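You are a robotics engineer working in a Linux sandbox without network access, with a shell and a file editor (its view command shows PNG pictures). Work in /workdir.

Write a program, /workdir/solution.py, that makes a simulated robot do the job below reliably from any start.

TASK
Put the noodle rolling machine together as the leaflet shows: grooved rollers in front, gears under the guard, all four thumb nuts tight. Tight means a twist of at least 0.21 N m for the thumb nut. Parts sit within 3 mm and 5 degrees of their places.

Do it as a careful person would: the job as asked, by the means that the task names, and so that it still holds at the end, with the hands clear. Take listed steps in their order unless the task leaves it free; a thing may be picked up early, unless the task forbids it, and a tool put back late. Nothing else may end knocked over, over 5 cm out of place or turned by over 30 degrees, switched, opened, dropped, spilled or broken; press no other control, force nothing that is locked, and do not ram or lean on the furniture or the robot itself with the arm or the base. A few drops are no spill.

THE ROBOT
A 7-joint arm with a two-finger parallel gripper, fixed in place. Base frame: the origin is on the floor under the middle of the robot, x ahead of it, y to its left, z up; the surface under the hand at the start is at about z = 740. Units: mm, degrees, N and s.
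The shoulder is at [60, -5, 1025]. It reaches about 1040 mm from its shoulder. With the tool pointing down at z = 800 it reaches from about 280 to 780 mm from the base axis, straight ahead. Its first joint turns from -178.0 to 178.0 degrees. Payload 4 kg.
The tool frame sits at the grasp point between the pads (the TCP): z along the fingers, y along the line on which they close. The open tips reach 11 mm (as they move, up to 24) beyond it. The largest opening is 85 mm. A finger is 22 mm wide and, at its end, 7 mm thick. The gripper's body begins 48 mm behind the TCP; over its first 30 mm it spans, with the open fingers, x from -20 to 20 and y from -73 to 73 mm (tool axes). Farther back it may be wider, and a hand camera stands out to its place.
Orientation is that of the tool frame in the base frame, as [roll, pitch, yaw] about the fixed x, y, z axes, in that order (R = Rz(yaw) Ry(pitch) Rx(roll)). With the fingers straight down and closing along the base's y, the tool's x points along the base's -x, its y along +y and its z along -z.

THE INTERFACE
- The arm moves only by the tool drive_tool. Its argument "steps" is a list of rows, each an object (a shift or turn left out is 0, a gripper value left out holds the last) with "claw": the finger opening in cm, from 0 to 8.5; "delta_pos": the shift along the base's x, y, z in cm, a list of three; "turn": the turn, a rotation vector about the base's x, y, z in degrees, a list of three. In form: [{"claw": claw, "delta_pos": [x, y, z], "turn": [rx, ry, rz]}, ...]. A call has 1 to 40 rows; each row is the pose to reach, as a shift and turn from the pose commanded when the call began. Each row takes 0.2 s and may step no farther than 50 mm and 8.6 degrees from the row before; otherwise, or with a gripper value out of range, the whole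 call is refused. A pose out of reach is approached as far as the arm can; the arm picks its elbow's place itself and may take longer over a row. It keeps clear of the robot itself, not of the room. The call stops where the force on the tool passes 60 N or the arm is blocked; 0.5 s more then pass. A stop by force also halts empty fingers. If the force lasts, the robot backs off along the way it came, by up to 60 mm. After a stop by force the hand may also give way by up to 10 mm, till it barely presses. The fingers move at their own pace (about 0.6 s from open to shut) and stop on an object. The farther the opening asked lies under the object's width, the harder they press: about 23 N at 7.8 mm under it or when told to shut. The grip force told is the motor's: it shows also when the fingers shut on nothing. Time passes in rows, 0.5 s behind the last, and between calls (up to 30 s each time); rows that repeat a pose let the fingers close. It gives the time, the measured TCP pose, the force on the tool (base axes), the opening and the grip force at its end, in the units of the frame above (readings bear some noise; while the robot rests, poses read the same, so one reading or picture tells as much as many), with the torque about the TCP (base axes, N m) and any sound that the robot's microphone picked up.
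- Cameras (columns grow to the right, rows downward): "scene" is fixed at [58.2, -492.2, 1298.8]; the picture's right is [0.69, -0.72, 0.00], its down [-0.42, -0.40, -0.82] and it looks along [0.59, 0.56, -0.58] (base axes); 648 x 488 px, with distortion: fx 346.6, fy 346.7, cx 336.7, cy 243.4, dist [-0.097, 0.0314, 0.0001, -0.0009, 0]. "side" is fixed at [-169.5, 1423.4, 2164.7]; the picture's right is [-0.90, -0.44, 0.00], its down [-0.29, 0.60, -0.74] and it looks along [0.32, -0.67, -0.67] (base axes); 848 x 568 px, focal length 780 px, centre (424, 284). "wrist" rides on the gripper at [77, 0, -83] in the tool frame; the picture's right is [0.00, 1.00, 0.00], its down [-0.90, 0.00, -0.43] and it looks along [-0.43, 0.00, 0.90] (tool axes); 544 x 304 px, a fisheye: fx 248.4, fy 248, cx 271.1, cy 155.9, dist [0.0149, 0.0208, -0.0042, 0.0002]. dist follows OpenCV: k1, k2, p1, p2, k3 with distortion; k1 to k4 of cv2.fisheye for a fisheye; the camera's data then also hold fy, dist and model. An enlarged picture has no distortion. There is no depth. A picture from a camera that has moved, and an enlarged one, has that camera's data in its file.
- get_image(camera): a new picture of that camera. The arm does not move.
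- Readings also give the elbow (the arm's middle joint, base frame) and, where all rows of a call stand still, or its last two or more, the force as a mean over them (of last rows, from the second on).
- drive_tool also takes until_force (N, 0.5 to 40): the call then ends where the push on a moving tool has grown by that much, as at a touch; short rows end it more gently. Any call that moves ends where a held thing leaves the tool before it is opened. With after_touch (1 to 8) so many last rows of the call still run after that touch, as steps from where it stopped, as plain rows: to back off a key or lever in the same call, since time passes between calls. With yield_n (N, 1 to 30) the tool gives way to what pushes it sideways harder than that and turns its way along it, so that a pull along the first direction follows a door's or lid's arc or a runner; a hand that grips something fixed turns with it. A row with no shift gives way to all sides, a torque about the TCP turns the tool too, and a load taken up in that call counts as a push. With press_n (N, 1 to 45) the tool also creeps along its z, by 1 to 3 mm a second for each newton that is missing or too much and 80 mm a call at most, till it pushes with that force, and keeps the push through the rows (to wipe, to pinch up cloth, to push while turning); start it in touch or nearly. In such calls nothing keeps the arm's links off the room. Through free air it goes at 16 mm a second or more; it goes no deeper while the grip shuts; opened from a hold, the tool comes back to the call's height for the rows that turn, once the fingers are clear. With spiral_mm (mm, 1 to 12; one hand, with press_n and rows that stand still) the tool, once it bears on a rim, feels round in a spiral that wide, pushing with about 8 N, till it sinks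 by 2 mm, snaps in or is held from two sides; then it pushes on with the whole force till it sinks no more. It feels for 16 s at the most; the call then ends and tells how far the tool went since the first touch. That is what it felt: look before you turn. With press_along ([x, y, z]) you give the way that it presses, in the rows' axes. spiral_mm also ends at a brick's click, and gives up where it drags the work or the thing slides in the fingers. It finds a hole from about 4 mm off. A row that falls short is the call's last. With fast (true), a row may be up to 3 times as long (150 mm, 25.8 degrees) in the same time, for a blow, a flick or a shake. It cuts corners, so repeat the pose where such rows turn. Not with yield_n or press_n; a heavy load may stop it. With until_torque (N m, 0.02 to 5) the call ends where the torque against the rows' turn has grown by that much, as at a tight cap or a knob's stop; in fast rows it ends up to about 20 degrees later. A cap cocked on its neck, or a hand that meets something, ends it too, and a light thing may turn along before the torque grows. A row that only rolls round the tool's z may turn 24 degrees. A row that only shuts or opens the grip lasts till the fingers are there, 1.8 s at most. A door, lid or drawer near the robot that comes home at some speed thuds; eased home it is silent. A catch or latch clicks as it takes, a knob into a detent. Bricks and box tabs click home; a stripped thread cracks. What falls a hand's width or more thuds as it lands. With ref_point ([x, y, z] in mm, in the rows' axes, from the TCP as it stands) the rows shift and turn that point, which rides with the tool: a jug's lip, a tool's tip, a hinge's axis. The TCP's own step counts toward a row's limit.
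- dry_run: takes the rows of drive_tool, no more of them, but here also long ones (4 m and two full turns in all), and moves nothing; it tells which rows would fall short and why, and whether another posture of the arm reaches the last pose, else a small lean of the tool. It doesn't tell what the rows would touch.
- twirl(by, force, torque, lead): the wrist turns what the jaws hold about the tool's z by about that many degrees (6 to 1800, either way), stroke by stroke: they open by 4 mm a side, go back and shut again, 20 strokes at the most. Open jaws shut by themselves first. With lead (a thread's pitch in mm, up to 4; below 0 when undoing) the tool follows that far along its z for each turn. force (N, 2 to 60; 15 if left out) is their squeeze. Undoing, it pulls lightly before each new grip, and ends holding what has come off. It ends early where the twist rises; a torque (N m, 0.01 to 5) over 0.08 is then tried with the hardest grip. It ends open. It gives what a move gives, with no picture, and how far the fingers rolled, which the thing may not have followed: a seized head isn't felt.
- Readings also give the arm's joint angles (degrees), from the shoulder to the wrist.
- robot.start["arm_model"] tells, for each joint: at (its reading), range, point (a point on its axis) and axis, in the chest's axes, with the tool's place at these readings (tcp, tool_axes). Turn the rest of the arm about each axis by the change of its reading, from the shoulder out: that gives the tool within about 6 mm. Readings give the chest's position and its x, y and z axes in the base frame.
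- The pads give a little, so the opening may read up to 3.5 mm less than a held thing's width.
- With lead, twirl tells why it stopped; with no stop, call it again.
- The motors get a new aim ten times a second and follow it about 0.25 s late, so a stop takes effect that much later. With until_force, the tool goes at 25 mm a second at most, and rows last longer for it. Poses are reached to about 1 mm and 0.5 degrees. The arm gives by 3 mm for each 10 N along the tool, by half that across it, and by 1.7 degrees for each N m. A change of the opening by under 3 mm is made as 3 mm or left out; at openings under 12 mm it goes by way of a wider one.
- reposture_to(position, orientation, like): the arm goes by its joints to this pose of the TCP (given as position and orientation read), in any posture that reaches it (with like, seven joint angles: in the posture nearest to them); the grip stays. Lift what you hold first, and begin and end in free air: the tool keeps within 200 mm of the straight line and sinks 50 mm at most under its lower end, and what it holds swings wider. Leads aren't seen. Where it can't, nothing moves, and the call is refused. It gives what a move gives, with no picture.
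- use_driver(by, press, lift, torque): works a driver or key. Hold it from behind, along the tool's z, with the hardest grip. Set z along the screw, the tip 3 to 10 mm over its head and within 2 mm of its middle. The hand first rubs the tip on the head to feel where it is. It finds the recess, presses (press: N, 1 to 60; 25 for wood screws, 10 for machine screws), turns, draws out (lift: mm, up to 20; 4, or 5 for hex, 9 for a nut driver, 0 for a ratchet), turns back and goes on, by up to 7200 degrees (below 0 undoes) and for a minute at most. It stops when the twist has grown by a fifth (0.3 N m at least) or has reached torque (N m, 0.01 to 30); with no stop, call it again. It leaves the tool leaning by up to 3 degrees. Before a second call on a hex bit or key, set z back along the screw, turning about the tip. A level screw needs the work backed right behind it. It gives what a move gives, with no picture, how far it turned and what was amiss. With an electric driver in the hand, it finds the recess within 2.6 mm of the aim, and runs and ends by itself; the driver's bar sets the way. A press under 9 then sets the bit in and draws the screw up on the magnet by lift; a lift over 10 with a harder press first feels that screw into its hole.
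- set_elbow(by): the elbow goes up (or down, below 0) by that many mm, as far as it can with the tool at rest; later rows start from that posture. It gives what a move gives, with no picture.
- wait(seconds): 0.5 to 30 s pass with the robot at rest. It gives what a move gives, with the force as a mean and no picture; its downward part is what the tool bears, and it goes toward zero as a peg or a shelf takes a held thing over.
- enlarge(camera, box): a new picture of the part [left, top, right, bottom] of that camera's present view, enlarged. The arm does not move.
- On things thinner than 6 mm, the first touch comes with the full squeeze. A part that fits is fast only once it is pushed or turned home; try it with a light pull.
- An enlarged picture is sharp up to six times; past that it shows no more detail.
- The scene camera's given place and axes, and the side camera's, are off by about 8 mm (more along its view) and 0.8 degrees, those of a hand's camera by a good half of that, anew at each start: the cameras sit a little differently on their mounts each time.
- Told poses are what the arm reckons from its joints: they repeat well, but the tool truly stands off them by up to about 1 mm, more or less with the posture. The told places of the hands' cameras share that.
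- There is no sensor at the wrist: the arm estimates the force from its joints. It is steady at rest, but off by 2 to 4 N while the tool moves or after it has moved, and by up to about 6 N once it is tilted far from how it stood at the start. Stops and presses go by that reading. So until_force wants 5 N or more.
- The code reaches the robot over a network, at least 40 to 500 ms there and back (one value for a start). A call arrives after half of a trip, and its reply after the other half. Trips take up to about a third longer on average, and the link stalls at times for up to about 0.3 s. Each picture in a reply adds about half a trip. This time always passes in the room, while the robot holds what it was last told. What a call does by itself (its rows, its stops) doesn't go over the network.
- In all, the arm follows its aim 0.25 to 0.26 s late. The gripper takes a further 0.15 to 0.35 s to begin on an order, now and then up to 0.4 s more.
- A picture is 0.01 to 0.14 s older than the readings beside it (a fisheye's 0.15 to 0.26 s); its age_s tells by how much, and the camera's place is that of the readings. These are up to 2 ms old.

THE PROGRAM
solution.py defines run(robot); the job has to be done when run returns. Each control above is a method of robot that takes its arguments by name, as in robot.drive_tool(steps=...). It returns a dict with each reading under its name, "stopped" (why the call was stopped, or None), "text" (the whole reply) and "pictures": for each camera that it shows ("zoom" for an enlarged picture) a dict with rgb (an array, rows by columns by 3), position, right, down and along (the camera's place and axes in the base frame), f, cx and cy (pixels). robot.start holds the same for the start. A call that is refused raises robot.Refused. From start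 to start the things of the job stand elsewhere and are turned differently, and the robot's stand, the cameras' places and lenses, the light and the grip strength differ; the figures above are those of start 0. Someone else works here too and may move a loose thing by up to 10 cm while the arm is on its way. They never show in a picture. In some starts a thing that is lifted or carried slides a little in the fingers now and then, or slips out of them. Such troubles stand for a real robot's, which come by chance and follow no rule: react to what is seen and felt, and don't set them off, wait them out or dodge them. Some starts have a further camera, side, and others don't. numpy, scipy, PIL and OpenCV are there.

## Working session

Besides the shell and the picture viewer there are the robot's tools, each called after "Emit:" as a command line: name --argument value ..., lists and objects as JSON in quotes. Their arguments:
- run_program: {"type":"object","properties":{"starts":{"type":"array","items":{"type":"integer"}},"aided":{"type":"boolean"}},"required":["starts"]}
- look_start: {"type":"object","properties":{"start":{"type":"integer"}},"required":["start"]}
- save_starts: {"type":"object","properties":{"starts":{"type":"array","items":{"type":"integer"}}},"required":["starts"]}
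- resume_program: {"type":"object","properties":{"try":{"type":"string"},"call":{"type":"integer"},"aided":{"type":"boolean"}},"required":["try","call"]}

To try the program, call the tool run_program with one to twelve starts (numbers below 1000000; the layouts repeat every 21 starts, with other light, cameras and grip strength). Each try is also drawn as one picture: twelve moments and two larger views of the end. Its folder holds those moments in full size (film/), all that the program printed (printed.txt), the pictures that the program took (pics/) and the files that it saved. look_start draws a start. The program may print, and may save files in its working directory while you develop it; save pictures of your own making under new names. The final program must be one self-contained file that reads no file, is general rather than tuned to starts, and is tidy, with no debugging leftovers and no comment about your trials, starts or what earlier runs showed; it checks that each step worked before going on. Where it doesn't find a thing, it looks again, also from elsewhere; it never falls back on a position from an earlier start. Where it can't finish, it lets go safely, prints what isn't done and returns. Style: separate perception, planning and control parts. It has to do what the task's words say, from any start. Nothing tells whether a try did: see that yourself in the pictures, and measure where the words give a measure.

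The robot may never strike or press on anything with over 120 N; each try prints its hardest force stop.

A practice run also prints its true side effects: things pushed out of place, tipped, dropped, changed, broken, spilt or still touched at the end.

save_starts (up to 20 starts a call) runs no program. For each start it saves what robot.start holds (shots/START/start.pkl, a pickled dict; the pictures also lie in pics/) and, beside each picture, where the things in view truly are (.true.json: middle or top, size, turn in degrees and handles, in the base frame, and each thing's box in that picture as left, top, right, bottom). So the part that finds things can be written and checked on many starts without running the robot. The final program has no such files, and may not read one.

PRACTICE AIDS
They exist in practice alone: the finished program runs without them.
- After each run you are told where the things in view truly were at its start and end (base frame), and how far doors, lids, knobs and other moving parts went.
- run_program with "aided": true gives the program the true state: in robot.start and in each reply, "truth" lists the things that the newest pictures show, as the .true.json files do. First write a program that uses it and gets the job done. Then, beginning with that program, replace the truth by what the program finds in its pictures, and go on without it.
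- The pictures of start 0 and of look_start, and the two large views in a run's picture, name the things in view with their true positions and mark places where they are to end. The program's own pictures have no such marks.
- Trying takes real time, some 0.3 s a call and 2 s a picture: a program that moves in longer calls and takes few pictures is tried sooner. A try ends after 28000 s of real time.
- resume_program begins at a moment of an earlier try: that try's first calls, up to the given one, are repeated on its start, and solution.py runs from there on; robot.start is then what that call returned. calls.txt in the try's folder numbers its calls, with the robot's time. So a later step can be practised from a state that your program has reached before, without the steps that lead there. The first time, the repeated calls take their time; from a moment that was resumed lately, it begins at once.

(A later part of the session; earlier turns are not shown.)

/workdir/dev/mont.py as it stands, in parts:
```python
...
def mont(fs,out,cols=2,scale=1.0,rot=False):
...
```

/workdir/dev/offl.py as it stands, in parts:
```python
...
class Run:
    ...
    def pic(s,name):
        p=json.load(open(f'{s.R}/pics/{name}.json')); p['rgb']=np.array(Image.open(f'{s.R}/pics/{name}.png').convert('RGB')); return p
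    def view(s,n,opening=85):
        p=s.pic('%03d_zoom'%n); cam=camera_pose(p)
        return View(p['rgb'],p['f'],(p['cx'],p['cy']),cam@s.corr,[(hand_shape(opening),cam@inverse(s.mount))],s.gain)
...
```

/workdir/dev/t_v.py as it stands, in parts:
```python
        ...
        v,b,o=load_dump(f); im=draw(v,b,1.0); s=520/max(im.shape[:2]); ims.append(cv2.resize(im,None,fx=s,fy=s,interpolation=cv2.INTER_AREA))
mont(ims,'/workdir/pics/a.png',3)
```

Emit:
run_program --starts '[52,53,54,55,56,57,59,60]'

```text
start 52: the program ran to its end; ended at 2103 s after 847 calls; force stops 0; side effects: none; picture: runs/048_start52/film.png
truly, at the start (base frame, mm): side frame middle [489.0, 375.0, 787.0], turned -43.0 degrees; clamp bar middle [213.0, 359.0, 746.0], turned 71.0 degrees; side frame middle [593.0, 296.0, 787.0], turned -53.0 degrees; clamp bar middle [430.0, 211.0, 746.0], turned 152.0 degrees; grooved roller middle [41.0, 533.0, 764.0], turned -40.0 degrees; grooved roller middle [81.0, 581.0, 764.0], turned -40.0 degrees; smooth roller middle [120.0, 628.0, 764.0], turned -40.0 degrees; drive roller middle [148.0, 686.0, 764.0], turned -40.0 degrees; bearing block middle [696.0, 186.0, 751.0], turned 11.0 degrees; bearing block middle [320.0, 189.0, 751.0], turned 40.0 degrees; bearing block middle [490.0, 168.0, 751.0], turned 60.0 degrees; bearing block middle [640.0, 79.0, 751.0], turned -173.0 degrees; gear guard middle [640.0, 244.0, 786.0], turned -51.0 degrees; feed table middle [253.0, 884.0, 771.0], turned 114.0 degrees; hand wheel middle [261.0, 652.0, 782.0], turned 57.0 degrees; thumb nut middle [585.0, 133.0, 747.0], turned -59.0 degrees
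truly, at the end (base frame, mm): side frame middle [263.0, 516.0, 801.0], turned -45.0 degrees; clamp bar middle [374.0, 404.0, 854.0], turned -45.0 degrees; side frame middle [374.0, 404.0, 801.0], turned -45.0 degrees; clamp bar middle [262.0, 515.0, 854.0], turned 134.0 degrees; grooved roller middle [301.0, 436.0, 819.0], turned -45.0 degrees; grooved roller middle [300.0, 436.0, 788.0], turned -45.0 degrees; smooth roller middle [343.0, 479.0, 788.0], turned -45.0 degrees; drive roller middle [333.0, 488.0, 819.0], turned -45.0 degrees; bearing block middle [285.0, 537.0, 836.0], turned 135.0 degrees; bearing block middle [396.0, 426.0, 836.0], turned 135.0 degrees; bearing block middle [352.0, 383.0, 836.0], turned 135.0 degrees; bearing block middle [241.0, 494.0, 836.0], turned -45.0 degrees; gear guard middle [396.0, 383.0, 800.0], turned -45.0 degrees; feed table middle [373.0, 515.0, 785.0], turned -46.0 degrees; hand wheel middle [254.0, 567.0, 819.0], turned -45.0 degrees; thumb nut middle [421.0, 450.0, 868.0], turned 146.0 degrees
Trying again: the bearing block slipped out of the fingers.
Trying again: the front left nut doesn't get tight.
Trying again: the grasp on the thumb nut failed.
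Trying again: the thumb nut slipped out of the fingers.
Trying again: the thumb nut isn't where it was.
The machine is together.

start 53: the program ran to its end; ended at 1480 s after 636 calls; force stops 0; side effects: none; picture: runs/048_start53/film.png
truly, at the start (base frame, mm): side frame middle [619.0, -112.0, 787.0], turned -88.0 degrees; clamp bar middle [386.0, -15.0, 746.0], turned -138.0 degrees; side frame middle [655.0, -169.0, 787.0], turned -94.0 degrees; clamp bar middle [460.0, -164.0, 746.0], turned -83.0 degrees; grooved roller middle [394.0, 481.0, 764.0], turned -106.0 degrees; grooved roller middle [454.0, 463.0, 764.0], turned -106.0 degrees; smooth roller middle [514.0, 446.0, 764.0], turned -106.0 degrees; drive roller middle [577.0, 444.0, 764.0], turned -106.0 degrees; bearing block middle [385.0, 102.0, 751.0], turned 79.0 degrees; bearing block middle [509.0, -319.0, 751.0], turned 40.0 degrees; bearing block middle [702.0, -4.0, 751.0], turned 138.0 degrees; bearing block middle [605.0, -43.0, 751.0], turned -33.0 degrees; gear guard middle [629.0, -246.0, 786.0], turned -88.0 degrees; feed table middle [764.0, 540.0, 771.0], turned 153.0 degrees; hand wheel middle [710.0, 147.0, 782.0], turned -71.0 degrees; thumb nut middle [394.0, -223.0, 747.0], turned 145.0 degrees
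truly, at the end (base frame, mm): side frame middle [550.0, 71.0, 801.0], turned -90.0 degrees; clamp bar middle [551.0, 71.0, 854.0], turned -90.0 degrees; side frame middle [550.0, 229.0, 801.0], turned -90.0 degrees; clamp bar middle [550.0, 230.0, 854.0], turned -90.0 degrees; grooved roller middle [520.0, 146.0, 819.0], turned -90.0 degrees; grooved roller middle [520.0, 146.0, 788.0], turned -90.0 degrees; smooth roller middle [580.0, 147.0, 788.0], turned -90.0 degrees; drive roller middle [581.0, 161.0, 819.0], turned -90.0 degrees; bearing block middle [580.0, 71.0, 836.0], turned -90.0 degrees; bearing block middle [520.0, 72.0, 836.0], turned 90.0 degrees; bearing block middle [520.0, 228.0, 836.0], turned 90.0 degrees; bearing block middle [581.0, 228.0, 836.0], turned -90.0 degrees; gear guard middle [550.0, 40.0, 800.0], turned -89.0 degrees; feed table middle [627.0, 150.0, 785.0], turned 90.0 degrees; hand wheel middle [581.0, 272.0, 819.0], turned -90.0 degrees; thumb nut middle [616.0, 71.0, 868.0], turned -115.0 degrees
Trying again: the thumb nut slipped out of the fingers.
The machine is together.

start 54: the program ran to its end; ended at 1856 s after 784 calls; force stops 0; side effects: none; picture: runs/048_start54/film.png
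truly, at the start (base frame, mm): side frame middle [537.0, -59.0, 787.0], turned -90.0 degrees; clamp bar middle [331.0, -108.0, 746.0], turned 11.0 degrees; side frame middle [681.0, -138.0, 787.0], turned -92.0 degrees; clamp bar middle [384.0, -105.0, 746.0], turned 0.0 degrees; grooved roller middle [342.0, 420.0, 764.0], turned -96.0 degrees; grooved roller middle [403.0, 413.0, 764.0], turned -96.0 degrees; smooth roller middle [465.0, 406.0, 764.0], turned -96.0 degrees; drive roller middle [528.0, 414.0, 764.0], turned -96.0 degrees; bearing block middle [497.0, -13.0, 751.0], turned -10.0 degrees; bearing block middle [415.0, 4.0, 751.0], turned -91.0 degrees; bearing block middle [566.0, -9.0, 751.0], turned -70.0 degrees; bearing block middle [464.0, -284.0, 751.0], turned 55.0 degrees; gear guard middle [565.0, -279.0, 786.0], turned 170.0 degrees; feed table middle [771.0, 547.0, 771.0], turned 152.0 degrees; hand wheel middle [666.0, 430.0, 786.0], turned -101.0 degrees; thumb nut middle [347.0, -229.0, 747.0], turned -96.0 degrees
truly, at the end (base frame, mm): side frame middle [500.0, 229.0, 801.0], turned -90.0 degrees; clamp bar middle [500.0, 71.0, 854.0], turned 90.0 degrees; side frame middle [500.0, 71.0, 801.0], turned -90.0 degrees; clamp bar middle [501.0, 229.0, 854.0], turned -90.0 degrees; grooved roller middle [470.0, 146.0, 788.0], turned -90.0 degrees; grooved roller middle [471.0, 146.0, 819.0], turned -90.0 degrees; smooth roller middle [530.0, 146.0, 788.0], turned -90.0 degrees; drive roller middle [530.0, 162.0, 819.0], turned -90.0 degrees; bearing block middle [531.0, 229.0, 836.0], turned 90.0 degrees; bearing block middle [470.0, 71.0, 836.0], turned -90.0 degrees; bearing block middle [530.0, 71.0, 836.0], turned -90.0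 degrees; bearing block middle [470.0, 228.0, 836.0], turned -90.0 degrees; gear guard middle [501.0, 40.0, 800.0], turned -90.0 degrees; feed table middle [577.0, 150.0, 785.0], turned -90.0 degrees; hand wheel middle [530.0, 272.0, 819.0], turned -90.0 degrees; thumb nut middle [566.0, 71.0, 868.0], turned -15.0 degrees
Trying again: the bearing block slipped out of the fingers.
Trying again: the bearing block slipped out of the fingers.
Trying again: the clamp bar has slid far in the fingers.
Trying again: the feed table slipped out of the fingers.
The machine is together.

start 55: the program ran to its end; ended at 1663 s after 657 calls; force stops 0; side effects: none; picture: runs/048_start55/film.png
truly, at the start (base frame, mm): side frame middle [651.0, -125.0, 787.0], turned -91.0 degrees; clamp bar middle [443.0, -68.0, 746.0], turned 19.0 degrees; side frame middle [771.0, -185.0, 787.0], turned -87.0 degrees; clamp bar middle [535.0, -144.0, 746.0], turned 6.0 degrees; grooved roller middle [435.0, 388.0, 764.0], turned -81.0 degrees; grooved roller middle [496.0, 398.0, 764.0], turned -81.0 degrees; smooth roller middle [557.0, 408.0, 764.0], turned -81.0 degrees; drive roller middle [616.0, 433.0, 764.0], turned -81.0 degrees; bearing block middle [737.0, 152.0, 751.0], turned -57.0 degrees; bearing block middle [742.0, 18.0, 751.0], turned 51.0 degrees; bearing block middle [401.0, -405.0, 751.0], turned 17.0 degrees; bearing block middle [476.0, -182.0, 751.0], turned 126.0 degrees; gear guard middle [762.0, -248.0, 786.0], turned 87.0 degrees; feed table middle [792.0, 555.0, 771.0], turned 14.0 degrees; hand wheel middle [781.0, 374.0, 782.0], turned -176.0 degrees; thumb nut middle [449.0, -272.0, 747.0], turned -98.0 degrees
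truly, at the end (base frame, mm): side frame middle [600.0, 180.0, 801.0], turned -90.0 degrees; clamp bar middle [600.0, 21.0, 854.0], turned 90.0 degrees; side frame middle [600.0, 21.0, 801.0], turned -90.0 degrees; clamp bar middle [601.0, 179.0, 854.0], turned 90.0 degrees; grooved roller middle [570.0, 96.0, 788.0], turned -90.0 degrees; grooved roller middle [570.0, 96.0, 819.0], turned -90.0 degrees; smooth roller middle [630.0, 97.0, 788.0], turned -90.0 degrees; drive roller middle [630.0, 112.0, 819.0], turned -90.0 degrees; bearing block middle [630.0, 21.0, 836.0], turned -90.0 degrees; bearing block middle [570.0, 22.0, 836.0], turned 90.0 degrees; bearing block middle [630.0, 179.0, 836.0], turned 90.0 degrees; bearing block middle [570.0, 180.0, 836.0], turned 90.0 degrees; gear guard middle [599.0, -9.0, 800.0], turned -90.0 degrees; feed table middle [677.0, 101.0, 785.0], turned -90.0 degrees; hand wheel middle [630.0, 223.0, 819.0], turned -90.0 degrees; thumb nut middle [666.0, 21.0, 868.0], turned 2.0 degrees
The machine is together.

start 56: the program ran to its end; ended at 1561 s after 631 calls; force stops 0; side effects: none; picture: runs/048_start56/film.png
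truly, at the start (base frame, mm): side frame middle [673.0, -66.0, 787.0], turned -69.0 degrees; clamp bar middle [550.0, -364.0, 746.0], turned -68.0 degrees; side frame middle [755.0, -296.0, 787.0], turned 113.0 degrees; clamp bar middle [545.0, -140.0, 746.0], turned -95.0 degrees; grooved roller middle [452.0, 510.0, 764.0], turned -104.0 degrees; grooved roller middle [512.0, 495.0, 764.0], turned -104.0 degrees; smooth roller middle [572.0, 479.0, 764.0], turned -104.0 degrees; drive roller middle [636.0, 479.0, 764.0], turned -104.0 degrees; bearing block middle [574.0, -199.0, 751.0], turned 2.0 degrees; bearing block middle [439.0, -353.0, 751.0], turned -71.0 degrees; bearing block middle [464.0, 147.0, 751.0], turned 138.0 degrees; bearing block middle [427.0, -144.0, 751.0], turned -63.0 degrees; gear guard middle [700.0, -187.0, 786.0], turned -67.0 degrees; feed table middle [881.0, 449.0, 771.0], turned -151.0 degrees; hand wheel middle [752.0, 213.0, 754.0], turned 160.0 degrees; thumb nut middle [439.0, -220.0, 747.0], turned -111.0 degrees
truly, at the end (base frame, mm): side frame middle [600.0, 230.0, 801.0], turned -90.0 degrees; clamp bar middle [600.0, 72.0, 854.0], turned -90.0 degrees; side frame middle [600.0, 71.0, 801.0], turned -90.0 degrees; clamp bar middle [601.0, 229.0, 854.0], turned -90.0 degrees; grooved roller middle [571.0, 146.0, 788.0], turned -90.0 degrees; grooved roller middle [570.0, 146.0, 819.0], turned -90.0 degrees; smooth roller middle [630.0, 146.0, 788.0], turned -90.0 degrees; drive roller middle [631.0, 162.0, 819.0], turned -90.0 degrees; bearing block middle [570.0, 229.0, 836.0], turned -91.0 degrees; bearing block middle [631.0, 230.0, 836.0], turned -90.0 degrees; bearing block middle [631.0, 70.0, 836.0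], turned -90.0 degrees; bearing block middle [570.0, 71.0, 836.0], turned 90.0 degrees; gear guard middle [599.0, 40.0, 800.0], turned -90.0 degrees; feed table middle [677.0, 151.0, 785.0], turned 89.0 degrees; hand wheel middle [631.0, 273.0, 819.0], turned -90.0 degrees; thumb nut middle [666.0, 71.0, 868.0], turned -6.0 degrees
Trying again: the hand wheel isn't where it was.
The machine is together.

start 57: the program ran to its end; ended at 1595 s after 684 calls; force stops 0; side effects: none; picture: runs/048_start57/film.png
truly, at the start (base frame, mm): side frame middle [567.0, 360.0, 787.0], turned -77.0 degrees; clamp bar middle [293.0, 343.0, 746.0], turned -134.0 degrees; side frame middle [702.0, 218.0, 787.0], turned -142.0 degrees; clamp bar middle [429.0, 231.0, 746.0], turned 69.0 degrees; grooved roller middle [29.0, 612.0, 764.0], turned -57.0 degrees; grooved roller middle [81.0, 646.0, 764.0], turned -57.0 degrees; smooth roller middle [133.0, 680.0, 764.0], turned -57.0 degrees; drive roller middle [176.0, 727.0, 764.0], turned -57.0 degrees; bearing block middle [615.0, 207.0, 751.0], turned 134.0 degrees; bearing block middle [643.0, 99.0, 751.0], turned -44.0 degrees; bearing block middle [493.0, 277.0, 751.0], turned -171.0 degrees; bearing block middle [449.0, 105.0, 751.0], turned 121.0 degrees; gear guard middle [751.0, 406.0, 786.0], turned -63.0 degrees; feed table middle [238.0, 873.0, 771.0], turned 117.0 degrees; hand wheel middle [250.0, 560.0, 782.0], turned 139.0 degrees; thumb nut middle [494.0, 133.0, 747.0], turned -53.0 degrees
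truly, at the end (base frame, mm): side frame middle [298.0, 551.0, 801.0], turned -45.0 degrees; clamp bar middle [410.0, 440.0, 854.0], turned -45.0 degrees; side frame middle [409.0, 439.0, 801.0], turned -45.0 degrees; clamp bar middle [298.0, 552.0, 854.0], turned 135.0 degrees; grooved roller middle [335.0, 471.0, 819.0], turned -45.0 degrees; grooved roller middle [335.0, 471.0, 788.0], turned -45.0 degrees; smooth roller middle [378.0, 513.0, 788.0], turned -45.0 degrees; drive roller middle [366.0, 524.0, 819.0], turned -45.0 degrees; bearing block middle [318.0, 572.0, 836.0], turned 135.0 degrees; bearing block middle [430.0, 461.0, 836.0], turned -45.0 degrees; bearing block middle [276.0, 529.0, 836.0], turned -45.0 degrees; bearing block middle [388.0, 417.0, 836.0], turned 135.0 degrees; gear guard middle [431.0, 418.0, 800.0], turned -45.0 degrees; feed table middle [408.0, 549.0, 785.0], turned -45.0 degrees; hand wheel middle [288.0, 603.0, 819.0], turned -45.0 degrees; thumb nut middle [456.0, 486.0, 868.0], turned 99.0 degrees
Trying again: the grasp on the bearing block failed.
The machine is together.

start 59: the program ran to its end; ended at 1711 s after 698 calls; force stops 0; side effects: none; picture: runs/048_start59/film.png
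truly, at the start (base frame, mm): side frame middle [562.0, 394.0, 787.0], turned -56.0 degrees; clamp bar middle [433.0, 193.0, 746.0], turned 49.0 degrees; side frame middle [605.0, 345.0, 787.0], turned -44.0 degrees; clamp bar middle [425.0, 300.0, 746.0], turned 64.0 degrees; grooved roller middle [47.0, 588.0, 764.0], turned -34.0 degrees; grooved roller middle [82.0, 639.0, 764.0], turned -34.0 degrees; smooth roller middle [116.0, 691.0, 764.0], turned -34.0 degrees; drive roller middle [138.0, 751.0, 764.0], turned -34.0 degrees; bearing block middle [289.0, 381.0, 751.0], turned 133.0 degrees; bearing block middle [771.0, 260.0, 751.0], turned -21.0 degrees; bearing block middle [318.0, 294.0, 751.0], turned -170.0 degrees; bearing block middle [624.0, 53.0, 751.0], turned -58.0 degrees; gear guard middle [765.0, 418.0, 786.0], turned 28.0 degrees; feed table middle [311.0, 641.0, 771.0], turned 63.0 degrees; hand wheel middle [196.0, 784.0, 782.0], turned 164.0 degrees; thumb nut middle [505.0, 203.0, 747.0], turned -31.0 degrees
truly, at the end (base frame, mm): side frame middle [298.0, 551.0, 801.0], turned -45.0 degrees; clamp bar middle [409.0, 439.0, 854.0], turned 135.0 degrees; side frame middle [410.0, 439.0, 801.0], turned -45.0 degrees; clamp bar middle [298.0, 551.0, 854.0], turned 135.0 degrees; grooved roller middle [335.0, 470.0, 819.0], turned -45.0 degrees; grooved roller middle [336.0, 470.0, 788.0], turned -45.0 degrees; smooth roller middle [378.0, 513.0, 788.0], turned -45.0 degrees; drive roller middle [366.0, 524.0, 819.0], turned -45.0 degrees; bearing block middle [319.0, 571.0, 836.0], turned 135.0 degrees; bearing block middle [431.0, 460.0, 836.0], turned -45.0 degrees; bearing block middle [388.0, 417.0, 836.0], turned -45.0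 degrees; bearing block middle [276.0, 529.0, 836.0], turned -45.0 degrees; gear guard middle [432.0, 417.0, 800.0], turned -45.0 degrees; feed table middle [408.0, 550.0, 785.0], turned 135.0 degrees; hand wheel middle [288.0, 602.0, 819.0], turned -45.0 degrees; thumb nut middle [251.0, 504.0, 868.0], turned 91.0 degrees
Trying again: the clamp bar slipped out of the fingers.
Trying again: the thumb nut slipped out of the fingers.
The machine is together.

start 60: the program ran to its end; ended at 1652 s after 715 calls; force stops 0; side effects: none; picture: runs/048_start60/film.png
truly, at the start (base frame, mm): side frame middle [578.0, 22.0, 787.0], turned 139.0 degrees; clamp bar middle [348.0, -44.0, 746.0], turned -16.0 degrees; side frame middle [582.0, -101.0, 787.0], turned -96.0 degrees; clamp bar middle [287.0, -55.0, 746.0], turned 178.0 degrees; grooved roller middle [346.0, 453.0, 764.0], turned -93.0 degrees; grooved roller middle [408.0, 450.0, 764.0], turned -93.0 degrees; smooth roller middle [470.0, 447.0, 764.0], turned -93.0 degrees; drive roller middle [533.0, 460.0, 764.0], turned -93.0 degrees; bearing block middle [435.0, -125.0, 751.0], turned -148.0 degrees; bearing block middle [644.0, 185.0, 751.0], turned -50.0 degrees; bearing block middle [456.0, -343.0, 751.0], turned -137.0 degrees; bearing block middle [358.0, 180.0, 751.0], turned -160.0 degrees; gear guard middle [542.0, -248.0, 786.0], turned 141.0 degrees; feed table middle [672.0, 598.0, 771.0], turned 90.0 degrees; hand wheel middle [623.0, 333.0, 782.0], turned 162.0 degrees; thumb nut middle [338.0, -158.0, 747.0], turned -16.0 degrees
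truly, at the end (base frame, mm): side frame middle [500.0, 279.0, 801.0], turned 90.0 degrees; clamp bar middle [500.0, 278.0, 854.0], turned -90.0 degrees; side frame middle [500.0, 122.0, 801.0], turned -90.0 degrees; clamp bar middle [500.0, 121.0, 854.0], turned -90.0 degrees; grooved roller middle [470.0, 196.0, 788.0], turned -90.0 degrees; grooved roller middle [470.0, 196.0, 819.0], turned -90.0 degrees; smooth roller middle [531.0, 197.0, 788.0], turned -90.0 degrees; drive roller middle [530.0, 211.0, 819.0], turned -90.0 degrees; bearing block middle [530.0, 121.0, 836.0], turned -90.0 degrees; bearing block middle [471.0, 279.0, 836.0], turned -90.0 degrees; bearing block middle [531.0, 279.0, 836.0], turned -90.0 degrees; bearing block middle [470.0, 122.0, 836.0], turned 90.0 degrees; gear guard middle [500.0, 90.0, 800.0], turned -90.0 degrees; feed table middle [577.0, 200.0, 785.0], turned 89.0 degrees; hand wheel middle [531.0, 322.0, 819.0], turned -90.0 degrees; thumb nut middle [566.0, 121.0, 868.0], turned 65.0 degrees
Trying again: the grasp on the feed table failed.
Trying again: the hand wheel isn't where it was.
The machine is together.
```

```bash
cd /workdir; grep -n "def guard_shape" -A12 src/b_shapes.py; grep -n "def base_shape" -A22 src/b_shapes.py; grep -n "GUARD = " -A2 src/b_shapes.py
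```

```text
60:def guard_shape():
61-    solids = [Box((0.4, 4.3), (-56, 56), (0, 92), 0.8), Box((4.3, 14), (-56, 56), (0, 3.9), 0.8),
62-              Box((-14.5, 0.4), (-56, 56), (88, 92), 0.8)]
63-    return Shape(solids + [Box((-14.5, 0.4), (s * 52, s * 56), (0, 88), 0.8) for s in SIGNS], colour="green")
64-
65-
66-def feed_table_shape():
67-    solids = [Box((-60.2, 60.2), (-26.1, 26.1), (45.2, 50), 0.8), Box((-30.2, 30.2), (-15.3, 15.3), (0, 45.2), 0.8, "dark")]
68-    return Shape(solids + [Box((s * 57.5, s * 60.1), (-26.4, 26.4), (50, 62), 0.5) for s in SIGNS], (), 2.5, "grey")
69-
70-
71-def wheel_shape():
72-    solids = [Rod(0, (0, 0, 0), (-8, 8), 41.9, 0.7), Rod(0, (0, 0, 0), (-13, 13), 11.9, 0.7),
19:def base_shape():
20-    solids = [Box((-87.3, 97.4), (-131.6, 107.8), (-PLATE, 0), 1.5),
21-              Box((POST_X - 6.7, POST_X + 6.7), (-6.7, 6.7), (0, POST_TOP), 1.0, "steel"),
22-              Box((-60.5, 60.5), (-130, -126.5), (0, 6), drawn=False)]
23-    for s in SIGNS:
24-        solids.append(Box((s * 57.2, s * 60.5), (-126.5, -96.7), (0, 6), drawn=False))
25-        solids += [Rod(2, (s * STUD_X, t * STUD_Y, 0), (0, STUD_TOP), 3.9, 1.0, "steel") for t in SIGNS]
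26-    for screw, ear in ((120, (107.8, 130)), (-144.1, (-154, -131.6))):
27-        solids += [Box((-71.9, -48.1), ear, (-PLATE, -9.5), 0.5),
28-                   Rod(2, (-60, screw, 0), (-9.5, -7), 4.3, 0.5, "steel")]
29-    return Shape(solids, colour="red")
30-
31-
32-def frame_shape():
33-    wall = (-9, 9)
34-    solids = [Box((-15, 15), (-78, 78), (0, 7)), Box(wall, (-78, 78), (7, 27))]
35-    solids += [Box(wall, tooth, (27, FRAME_TOP)) for tooth in ((-78, -36.8), (-23.2, 23.2), (36.8, 78))]
36-    return Shape(solids, [bore(2, (0, s * STUD_X, FRAME_TOP), 1, 4.7) for s in SIGNS], colour="pale")
37-
38-
39-def bar_shape():
40-    return Shape([Box((-8.9, 8.9), (-78, 78), (0, 12))],
41-                 [bore(2, (0, s * STUD_X, 12), 1, 4.9) for s in SIGNS], 2.0, "red")
207:GUARD = kind_of("gear guard", 1, guard_shape(), "green", [turn(Y, 96.3), turn(X, 90), turn(X, -90)], [turn(Y, -90)])
208-FEED_TABLE = kind_of("feed table", 1, feed_table_shape(), "grey", [turn(X, 76.5), turn(X, -76.5)], [turn(X, 180)])
209-GROOVED, SMOOTH = roller_kind("grooved roller", 2, "brass"), roller_kind("smooth roller", 1, "grey")
```

View /workdir/runs/048_start55/film.png

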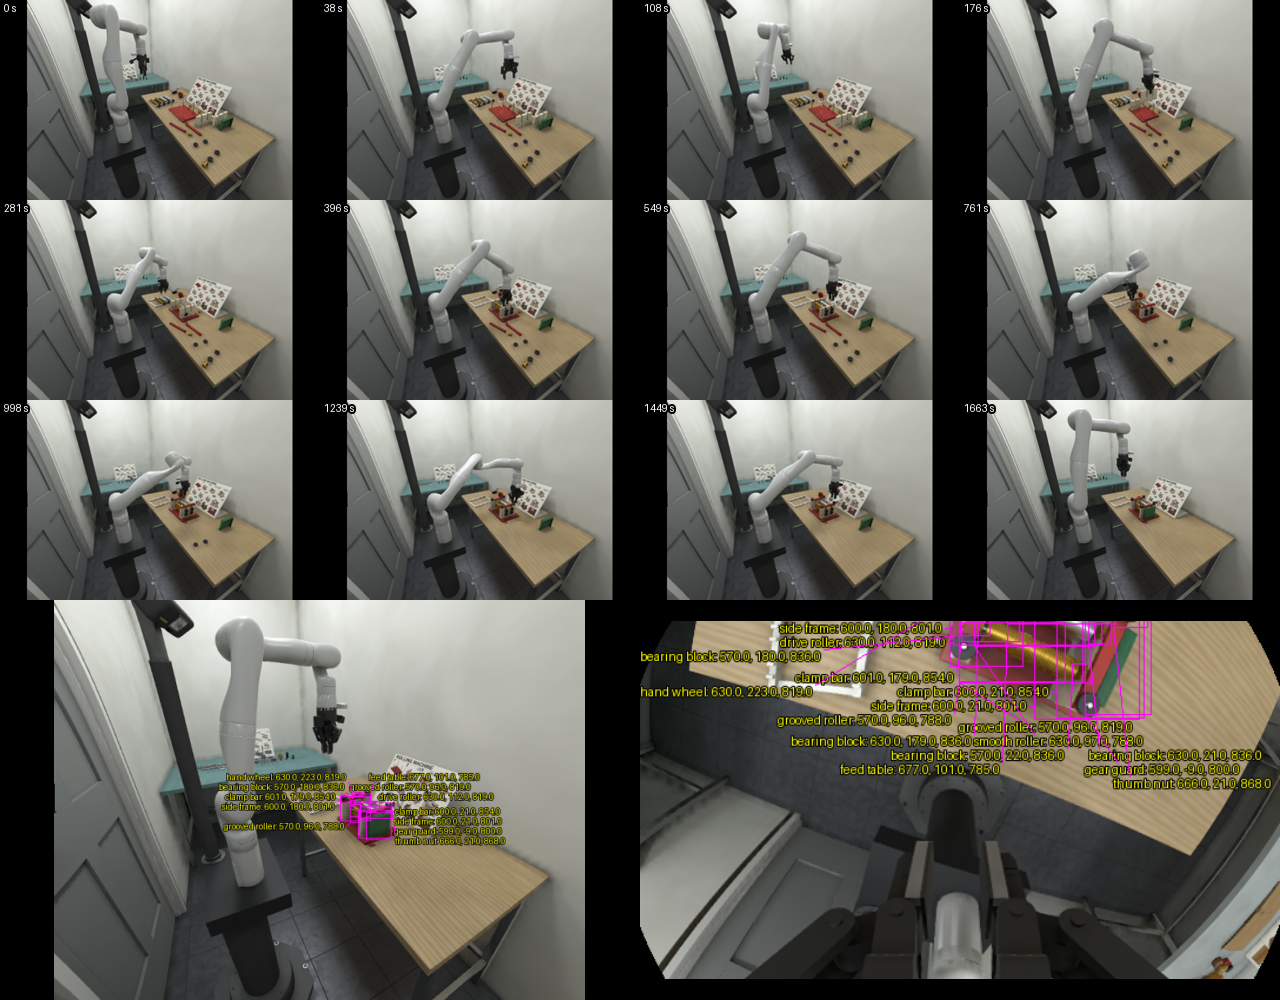

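```bash
cd /workdir; for f in $(ls -t runs/*/track.txt | head -40); do g=$(grep "gear guard" $f | tr '\n' ';' | sed 's/gear guard//g'); [ -n "$g" ] && echo "$(dirname $f | cut -c6-) $g"; done | cut -c1-330 | head -24; python - <<'E'
import json,glob
d=json.load(open(glob.glob('/workdir/shots/0/pics/*scene*.true.json')[0])); print(d.keys()); print([k for k in d['things'] if 'guard' in k['name']]); print({k:v for k,v in d.items() if k!='things'})
E
```

```text
042_start30 620  [-1.4  1.1  0.5] -45.0;
041_start38 633  [-0.5 -3.1  1.1] -45.0;634  [-0.5 -4.5  1.1] -45.0;635  [-1.2 -5.2  1.1] -45.0;636  [-0.5 -5.9  1.1] -45.0;640  [ 0.2 -5.2  1.1] -45.0;641  [ 0.2 -3.8  0.1] -45.0;642  [ 0.2 -1.  -0.9] -45.0;643  [ 0.2  0.4 -0.9] -45.0;
041_start36 603  [-1.4 -3.8  3.6] -45.0;604  [-2.1 -5.9  2.6] -45.0;605  [-2.1 -5.9  3.6] -45.0;607  [-2.1 -5.9  2.6] -45.0;609  [-2.1 -5.9  1.6] -45.0;610  [-2.1 -4.5  1.6] -45.0;611  [-2.1 -1.7  0.6] -45.0;612  [-2.1 -0.3  0.6] -45.0;
041_start25 593  [-0.6 -2.7  2.3] -45.0;594  [-0.6 -4.1  2.3] -45.0;595  [ 0.1 -4.8  2.3] -45.0;597  [ 0.1 -4.8  1.3] -45.0;598  [ 0.8 -4.1  0.3] -45.0;599  [ 0.8  0.2 -0.7] -45.0;600  [ 0.1  0.9 -0.7] -45.0;
041_start20 625  [-1.2 -3.2  3.2] -90.0;626  [-0.2 -5.2  3.2] -90.0;628  [-0.2 -5.2  2.2] -90.0;629  [-0.2 -4.2  1.2] -90.0;630  [-0.2 -0.2  0.2] -90.0;631  [-0.2  0.8  0.2] -90.0;
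041_start18 575  [-0.4 -3.1  2.3] -90.0;576  [ 0.6 -4.1  2.3] -90.0;577  [ 0.6 -5.1  2.3] -90.0;578  [ 0.6 -5.1  1.3] -90.0;579  [ 0.6 -3.1  0.3] -90.0;580  [ 0.6  0.9 -0.7] -90.0;581  [ 0.6  1.9 -0.7] -90.0;
041_start30 567  [-0.7 -3.8  3.5] -45.0;568  [-0.7 -5.2  3.5] -45.0;569  [ 0.8 -5.2  2.5] -45.0;570  [ 0.1 -6.   3.5] -45.0;571  [-0.7 -5.2  3.5] -45.0;572  [ 0.  -4.5  2.5] -45.0;573  [-0.7 -5.2  3.5] -45.0;574  [-0.7 -5.2  2.5] -45.0;575  [-0.7 -3.8  1.5] -45.0;576  [-1.4 -0.3  0.5] -45.0;577  [-1.4  1.1  0.5] -45.0;
039_start31 647  [-1.4 -3.2  2.9] -45.0;648  [-0.7 -5.3  2.9] -45.0;649  [-0.  -6.   2.9] -45.0;650  [-0.7 -5.3  2.9] -45.0;651  [-1.4 -6.   1.9] -45.0;652  [-1.4 -6.   2.9] -45.0;653  [-0.7 -5.3  1.9] -45.0;654  [-0.7 -3.9  0.9] -45.0;655  [-1.4 -0.4 -0.1] -45.0;656  [-1.4  1.1 -0.1] -45.0;
039_start46 599  [ 0.8 -3.2  2.3] -45.0;600  [-0.6 -4.6  2.3] -45.0;603  [-0.6 -4.6  1.3] -45.0;604  [-0.6 -4.6  0.3] -45.0;605  [-0.6  1.1 -0.7] -45.0;
039_start40 580  [-1.5 -1.8  6.4] -90.0;581  [ 0.5 -0.8  6.4] -90.0;582  [-0.5 -1.8  6.4] -90.0;584  [ 0.5 -1.8  5.4] -90.0;585  [-1.5  0.2  6.4] -90.0;586  [-0.5 -0.8  6.4] -90.0;587  [-0.5  0.2  7.4] -90.0;588  [-1.5  0.2  7.4] -90.0;589  [-0.5  0.2  6.4] -90.0;590  [-0.5  0.2  5.4] -90.0;591  [ 0.5 -0.8  6.4] -90.0;592  [ 0.5
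039_start29 609  [ 0.9 -3.4  1.8] -45.0;610  [ 0.9 -4.8  2.8] -45.0;611  [ 0.1 -5.5  2.8] -45.0;613  [ 0.9 -6.2  1.8] -45.0;614  [ 0.9 -4.8  0.8] -45.0;615  [ 0.8 -0.6 -0.2] -45.0;616  [ 0.8  0.9 -0.2] -45.0;
039_start49 563  [-0.8 -4.6  4.4] -45.0;565  [-0.8 -6.   3.4] -45.0;567  [-0.8 -6.   4.4] -45.0;568  [-0.8 -6.   6.4] -45.0;569  [-0.8 -6.   2.4] -45.0;570  [-0.8 -4.6  1.4] -45.0;571  [-0.8 -0.3  0.4] -45.0;572  [-0.8  1.1  0.4] -45.0;
039_start41 613  [ 0.6 -2.5  3.3] -90.0;614  [ 1.6 -3.5  2.3] -90.0;615  [-0.4 -4.5  2.3] -90.0;616  [ 0.6 -4.5  2.3] -90.0;617  [ 0.6 -3.5  2.3] -90.0;619  [ 1.6 -3.5  3.3] -90.0;620  [-0.4 -4.5  2.3] -90.0;621  [ 0.6 -4.5  1.3] -90.0;622  [ 0.6 -2.5  0.3] -90.0;623  [ 0.6  2.5 -0.6] -90.0;
036_start32 581  [-1.2 -4.2  3.6] -90.0;582  [-0.2 -5.2  3.6] -90.0;584  [-0.2 -6.2  2.6] -90.0;585  [-0.2 -4.2  1.6] -90.0;586  [-0.2 -0.2  0.6] -90.0;587  [-0.2  0.8  0.6] -90.0;
035_start33 724  [-0.3 -2.4  4.4] -90.0;725  [-0.3 -4.4  4.4] -90.0;726  [-0.3 -4.4  3.4] -90.0;729  [-0.3 -4.4  4.4] -90.0;730  [-0.3 -3.4  1.4] -90.0;731  [-0.3 -2.4  1.4] -90.0;732  [-0.3  1.6  0.4] -90.0;733  [-0.3  2.6  0.4] -90.0;
033_start26 729  [-0.1 -3.7  2.7] -135.0;730  [-1.5 -5.1  2.7] -135.0;731  [-0.8 -5.8  1.7] -135.0;733  [-0.8 -5.8  2.7] -135.0;734  [-0.1 -6.5  1.7] -135.0;735  [-0.1 -5.1  0.7] -135.0;736  [-0.1 -0.9 -0.3] -135.0;737  [-0.1  0.5 -0.3] -135.0;
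033_start23 614  [-0.6 -4.2  2.6] -90.0;615  [-0.6 -5.2  2.6] -90.0;618  [-0.6 -5.2  1.6] -90.0;619  [-1.6 -4.2  0.6] -90.0;620  [-1.6 -1.2 -0.4] -90.0;621  [-1.6  0.8 -0.4] -90.0;
033_start8 629  [-0.8 -3.2  2.1] -45.0;630  [-0.8 -4.6  2.1] -45.0;631  [-0.1 -5.3  2.1] -45.0;633  [-0.8 -6.   2.1] -45.0;634  [-0.8 -4.6  1.1] -45.0;635  [-0.8 -0.4  0.1] -45.0;636  [-0.8  1.   0.1] -45.0;
033_start15 652  [ 0.3 -3.5  1.8] -45.0;653  [ 0.3 -4.9  2.8] -45.0;655  [ 0.3 -4.9  1.8] -45.0;656  [ 0.3 -3.5  0.8] -45.0;657  [-0.4  0.1 -0.2] -45.0;658  [ 0.3  0.8 -0.2] -45.0;
033_start34 567  [-0.2 -3.2  4.5] -90.0;568  [-0.2 -5.2  4.5] -90.0;569  [-1.2 -6.2  4.5] -90.0;570  [-1.2 -5.2  4.5] -90.0;571  [-0.2 -5.2  3.5] -90.0;572  [-0.2 -5.2  4.5] -90.0;573  [-0.2 -5.2  3.5] -90.0;575  [-0.2 -5.2  2.5] -90.0;576  [-0.2 -3.2  1.5] -90.0;577  [-0.2 -0.2  0.5] -90.0;578  [-0.2  0.8  0.5] -90.0;
032_start9 561  [-0.2 -2.8  3.5] -45.0;562  [ 0.5 -4.9  3.5] -45.0;563  [-0.2 -5.6  3.5] -45.0;564  [-0.2 -5.6  2.5] -45.0;565  [-0.2 -4.2  1.5] -45.0;566  [-0.2  0.   0.5] -45.0;567  [-1.   0.7  0.5] -45.0;
032_start7 599  [ 0.8 -3.2  2.6] -45.0;600  [ 0.8 -4.6  2.6] -45.0;602  [ 0.1 -5.4  1.6] -45.0;603  [ 1.5 -5.4  2.6] -45.0;604  [ 1.5 -5.4  1.6] -45.0;606  [ 1.5 -3.9  0.6] -45.0;607  [ 1.5  1.7 -0.4] -45.0;
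032_start3 573  [-1.3 -2.2  1.4] -90.0;574  [-0.3 -5.2  1.4] -90.0;576  [ 0.7 -5.2  1.4] -90.0;577  [-0.3 -5.2  1.4] -90.0;578  [-0.3 -4.2  0.4] -90.0;579  [ 0.7 -4.2  1.4] -90.0;580  [ 0.7 -4.2  0.4] -90.0;581  [ 0.7 -3.2 -0.6] -90.0;582  [ 0.7  0.8 -1.6] -90.0;583  [-0.3  1.8 -1.6] -90.0;
032_start10 550  [-0.7 -2.2  3. ] -45.0;551  [-0.7 -3.7  3. ] -45.0;552  [ 0.  -4.4  3. ] -45.0;553  [ 0.  -4.4  2. ] -45.0;554  [ 0.  -2.9  1. ] -45.0;555  [-0.   1.3 -0. ] -45.0;556  [-0.7  2.  -0. ] -45.0;
dict_keys(['time_s', 'things'])
[{'name': 'gear guard', 'centre': [566.0, -238.0, 786.0], 'size': [28.0, 112.0, 92.0], 'yaw': -90.0, 'tilt': 0, 'foot_top_z': [740.0, 832.0], 'box': [387, 264, 427, 325]}]
{'time_s': 0.0}
```

View /workdir/runs/048_start52/film.png

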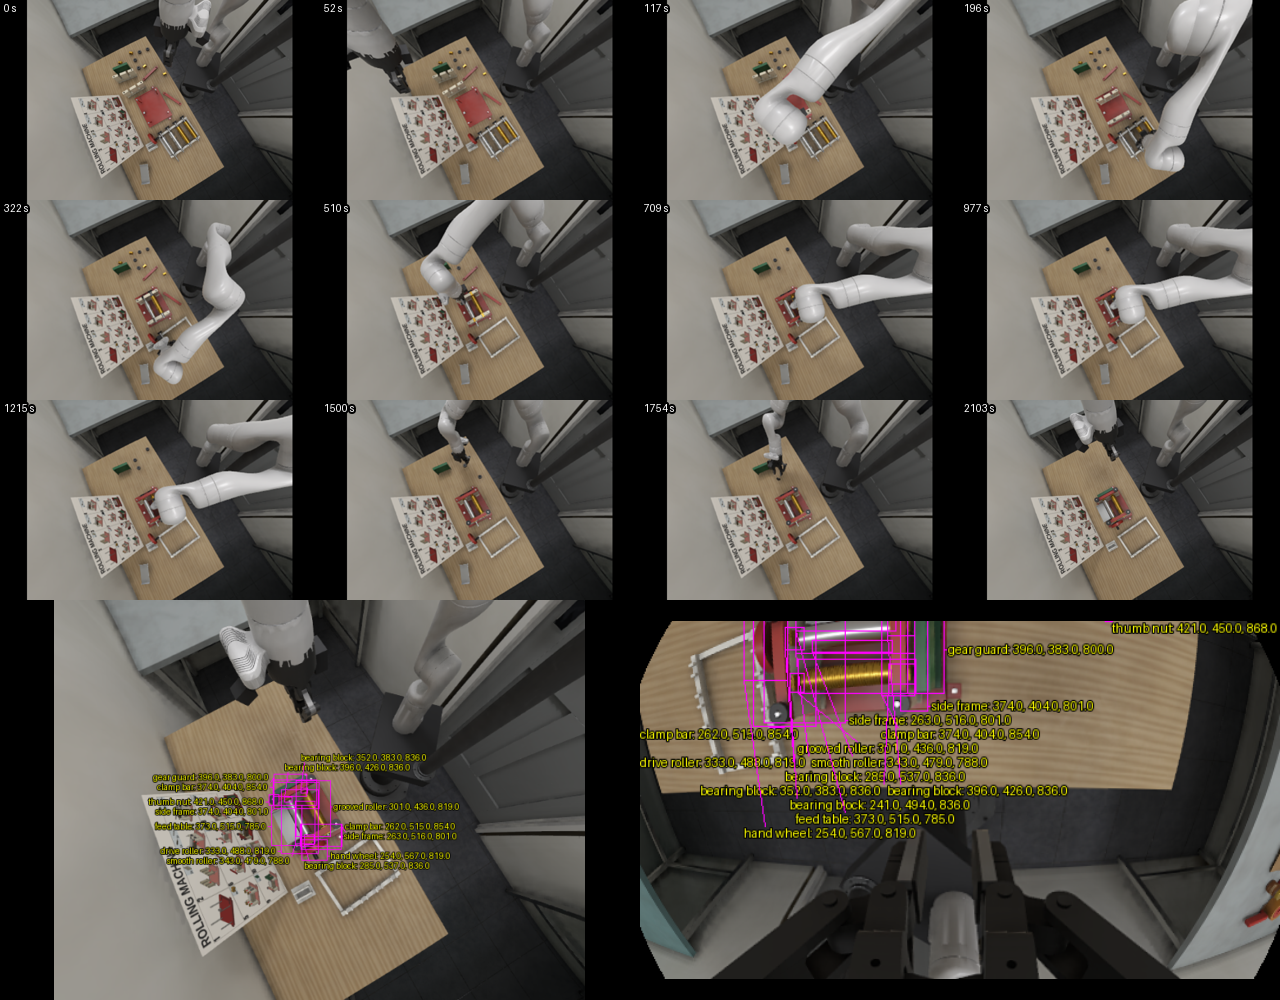

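```bash
cd /workdir; ls runs/048_start52 runs/048_start52/film | tr '\n' ' '; ls runs/048_start52/pics | wc -l; head -3 runs/048_start52/calls.txt | cut -c1-300; cat dev/tl.py | head -30
```

```text
runs/048_start52: calls.txt film film.png pics printed.txt solution.py  runs/048_start52/film: 00_0s.png 01_52s.png 02_117s.png 03_196s.png 04_322s.png 05_510s.png 06_709s.png 07_977s.png 08_1215s.png 09_1500s.png 10_1754s.png 11_2103s.png 340
1 5.7 s drive_tool
2 11.1 s drive_tool
3 12.0 s set_elbow
import glob,json,os,sys
import numpy as np
R='/workdir/runs/'+sys.argv[1]
fs=sorted(glob.glob(R+'/pics/*_zoom.json'),key=lambda f:int(os.path.basename(f).split('_')[0]))
calls=[l.split() for l in open(R+'/calls.txt') if 'enlarge' in l]
for f,c in list(zip(fs,calls))[int(sys.argv[2]):]:
    j=json.load(open(f))
    if j['f']<1500: print(os.path.basename(f)[:-10],c[0],c[1],*np.round(j['position']).astype(int),'f%d'%j['f'],end=' | ')
```

```bash
cd /workdir/dev; export OMP_NUM_THREADS=1; cat > t_52.py <<'E'
from offl import *
R=Run('048_start52')
calls=[l.split() for l in open(R.R+'/calls.txt') if 'enlarge' in l]
ims=[]
for n,c in zip(R.nums,calls):
    t=float(c[1])
    if 620<t<1330:
        p=R.pic('%03d_zoom'%n); im=p['rgb'][::-1,::-1]; s=150/max(im.shape[:2]); im=cv2.resize(im,None,fx=s,fy=s,interpolation=cv2.INTER_AREA).copy()
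        cv2.putText(im,'%d %ds'%(n,t),(2,12),0,0.42,(0,255,255),1); ims.append(im)
print(len(ims)); mont(ims,'/workdir/pics/a.png',11)
E
python t_52.py
```

```text
48
```

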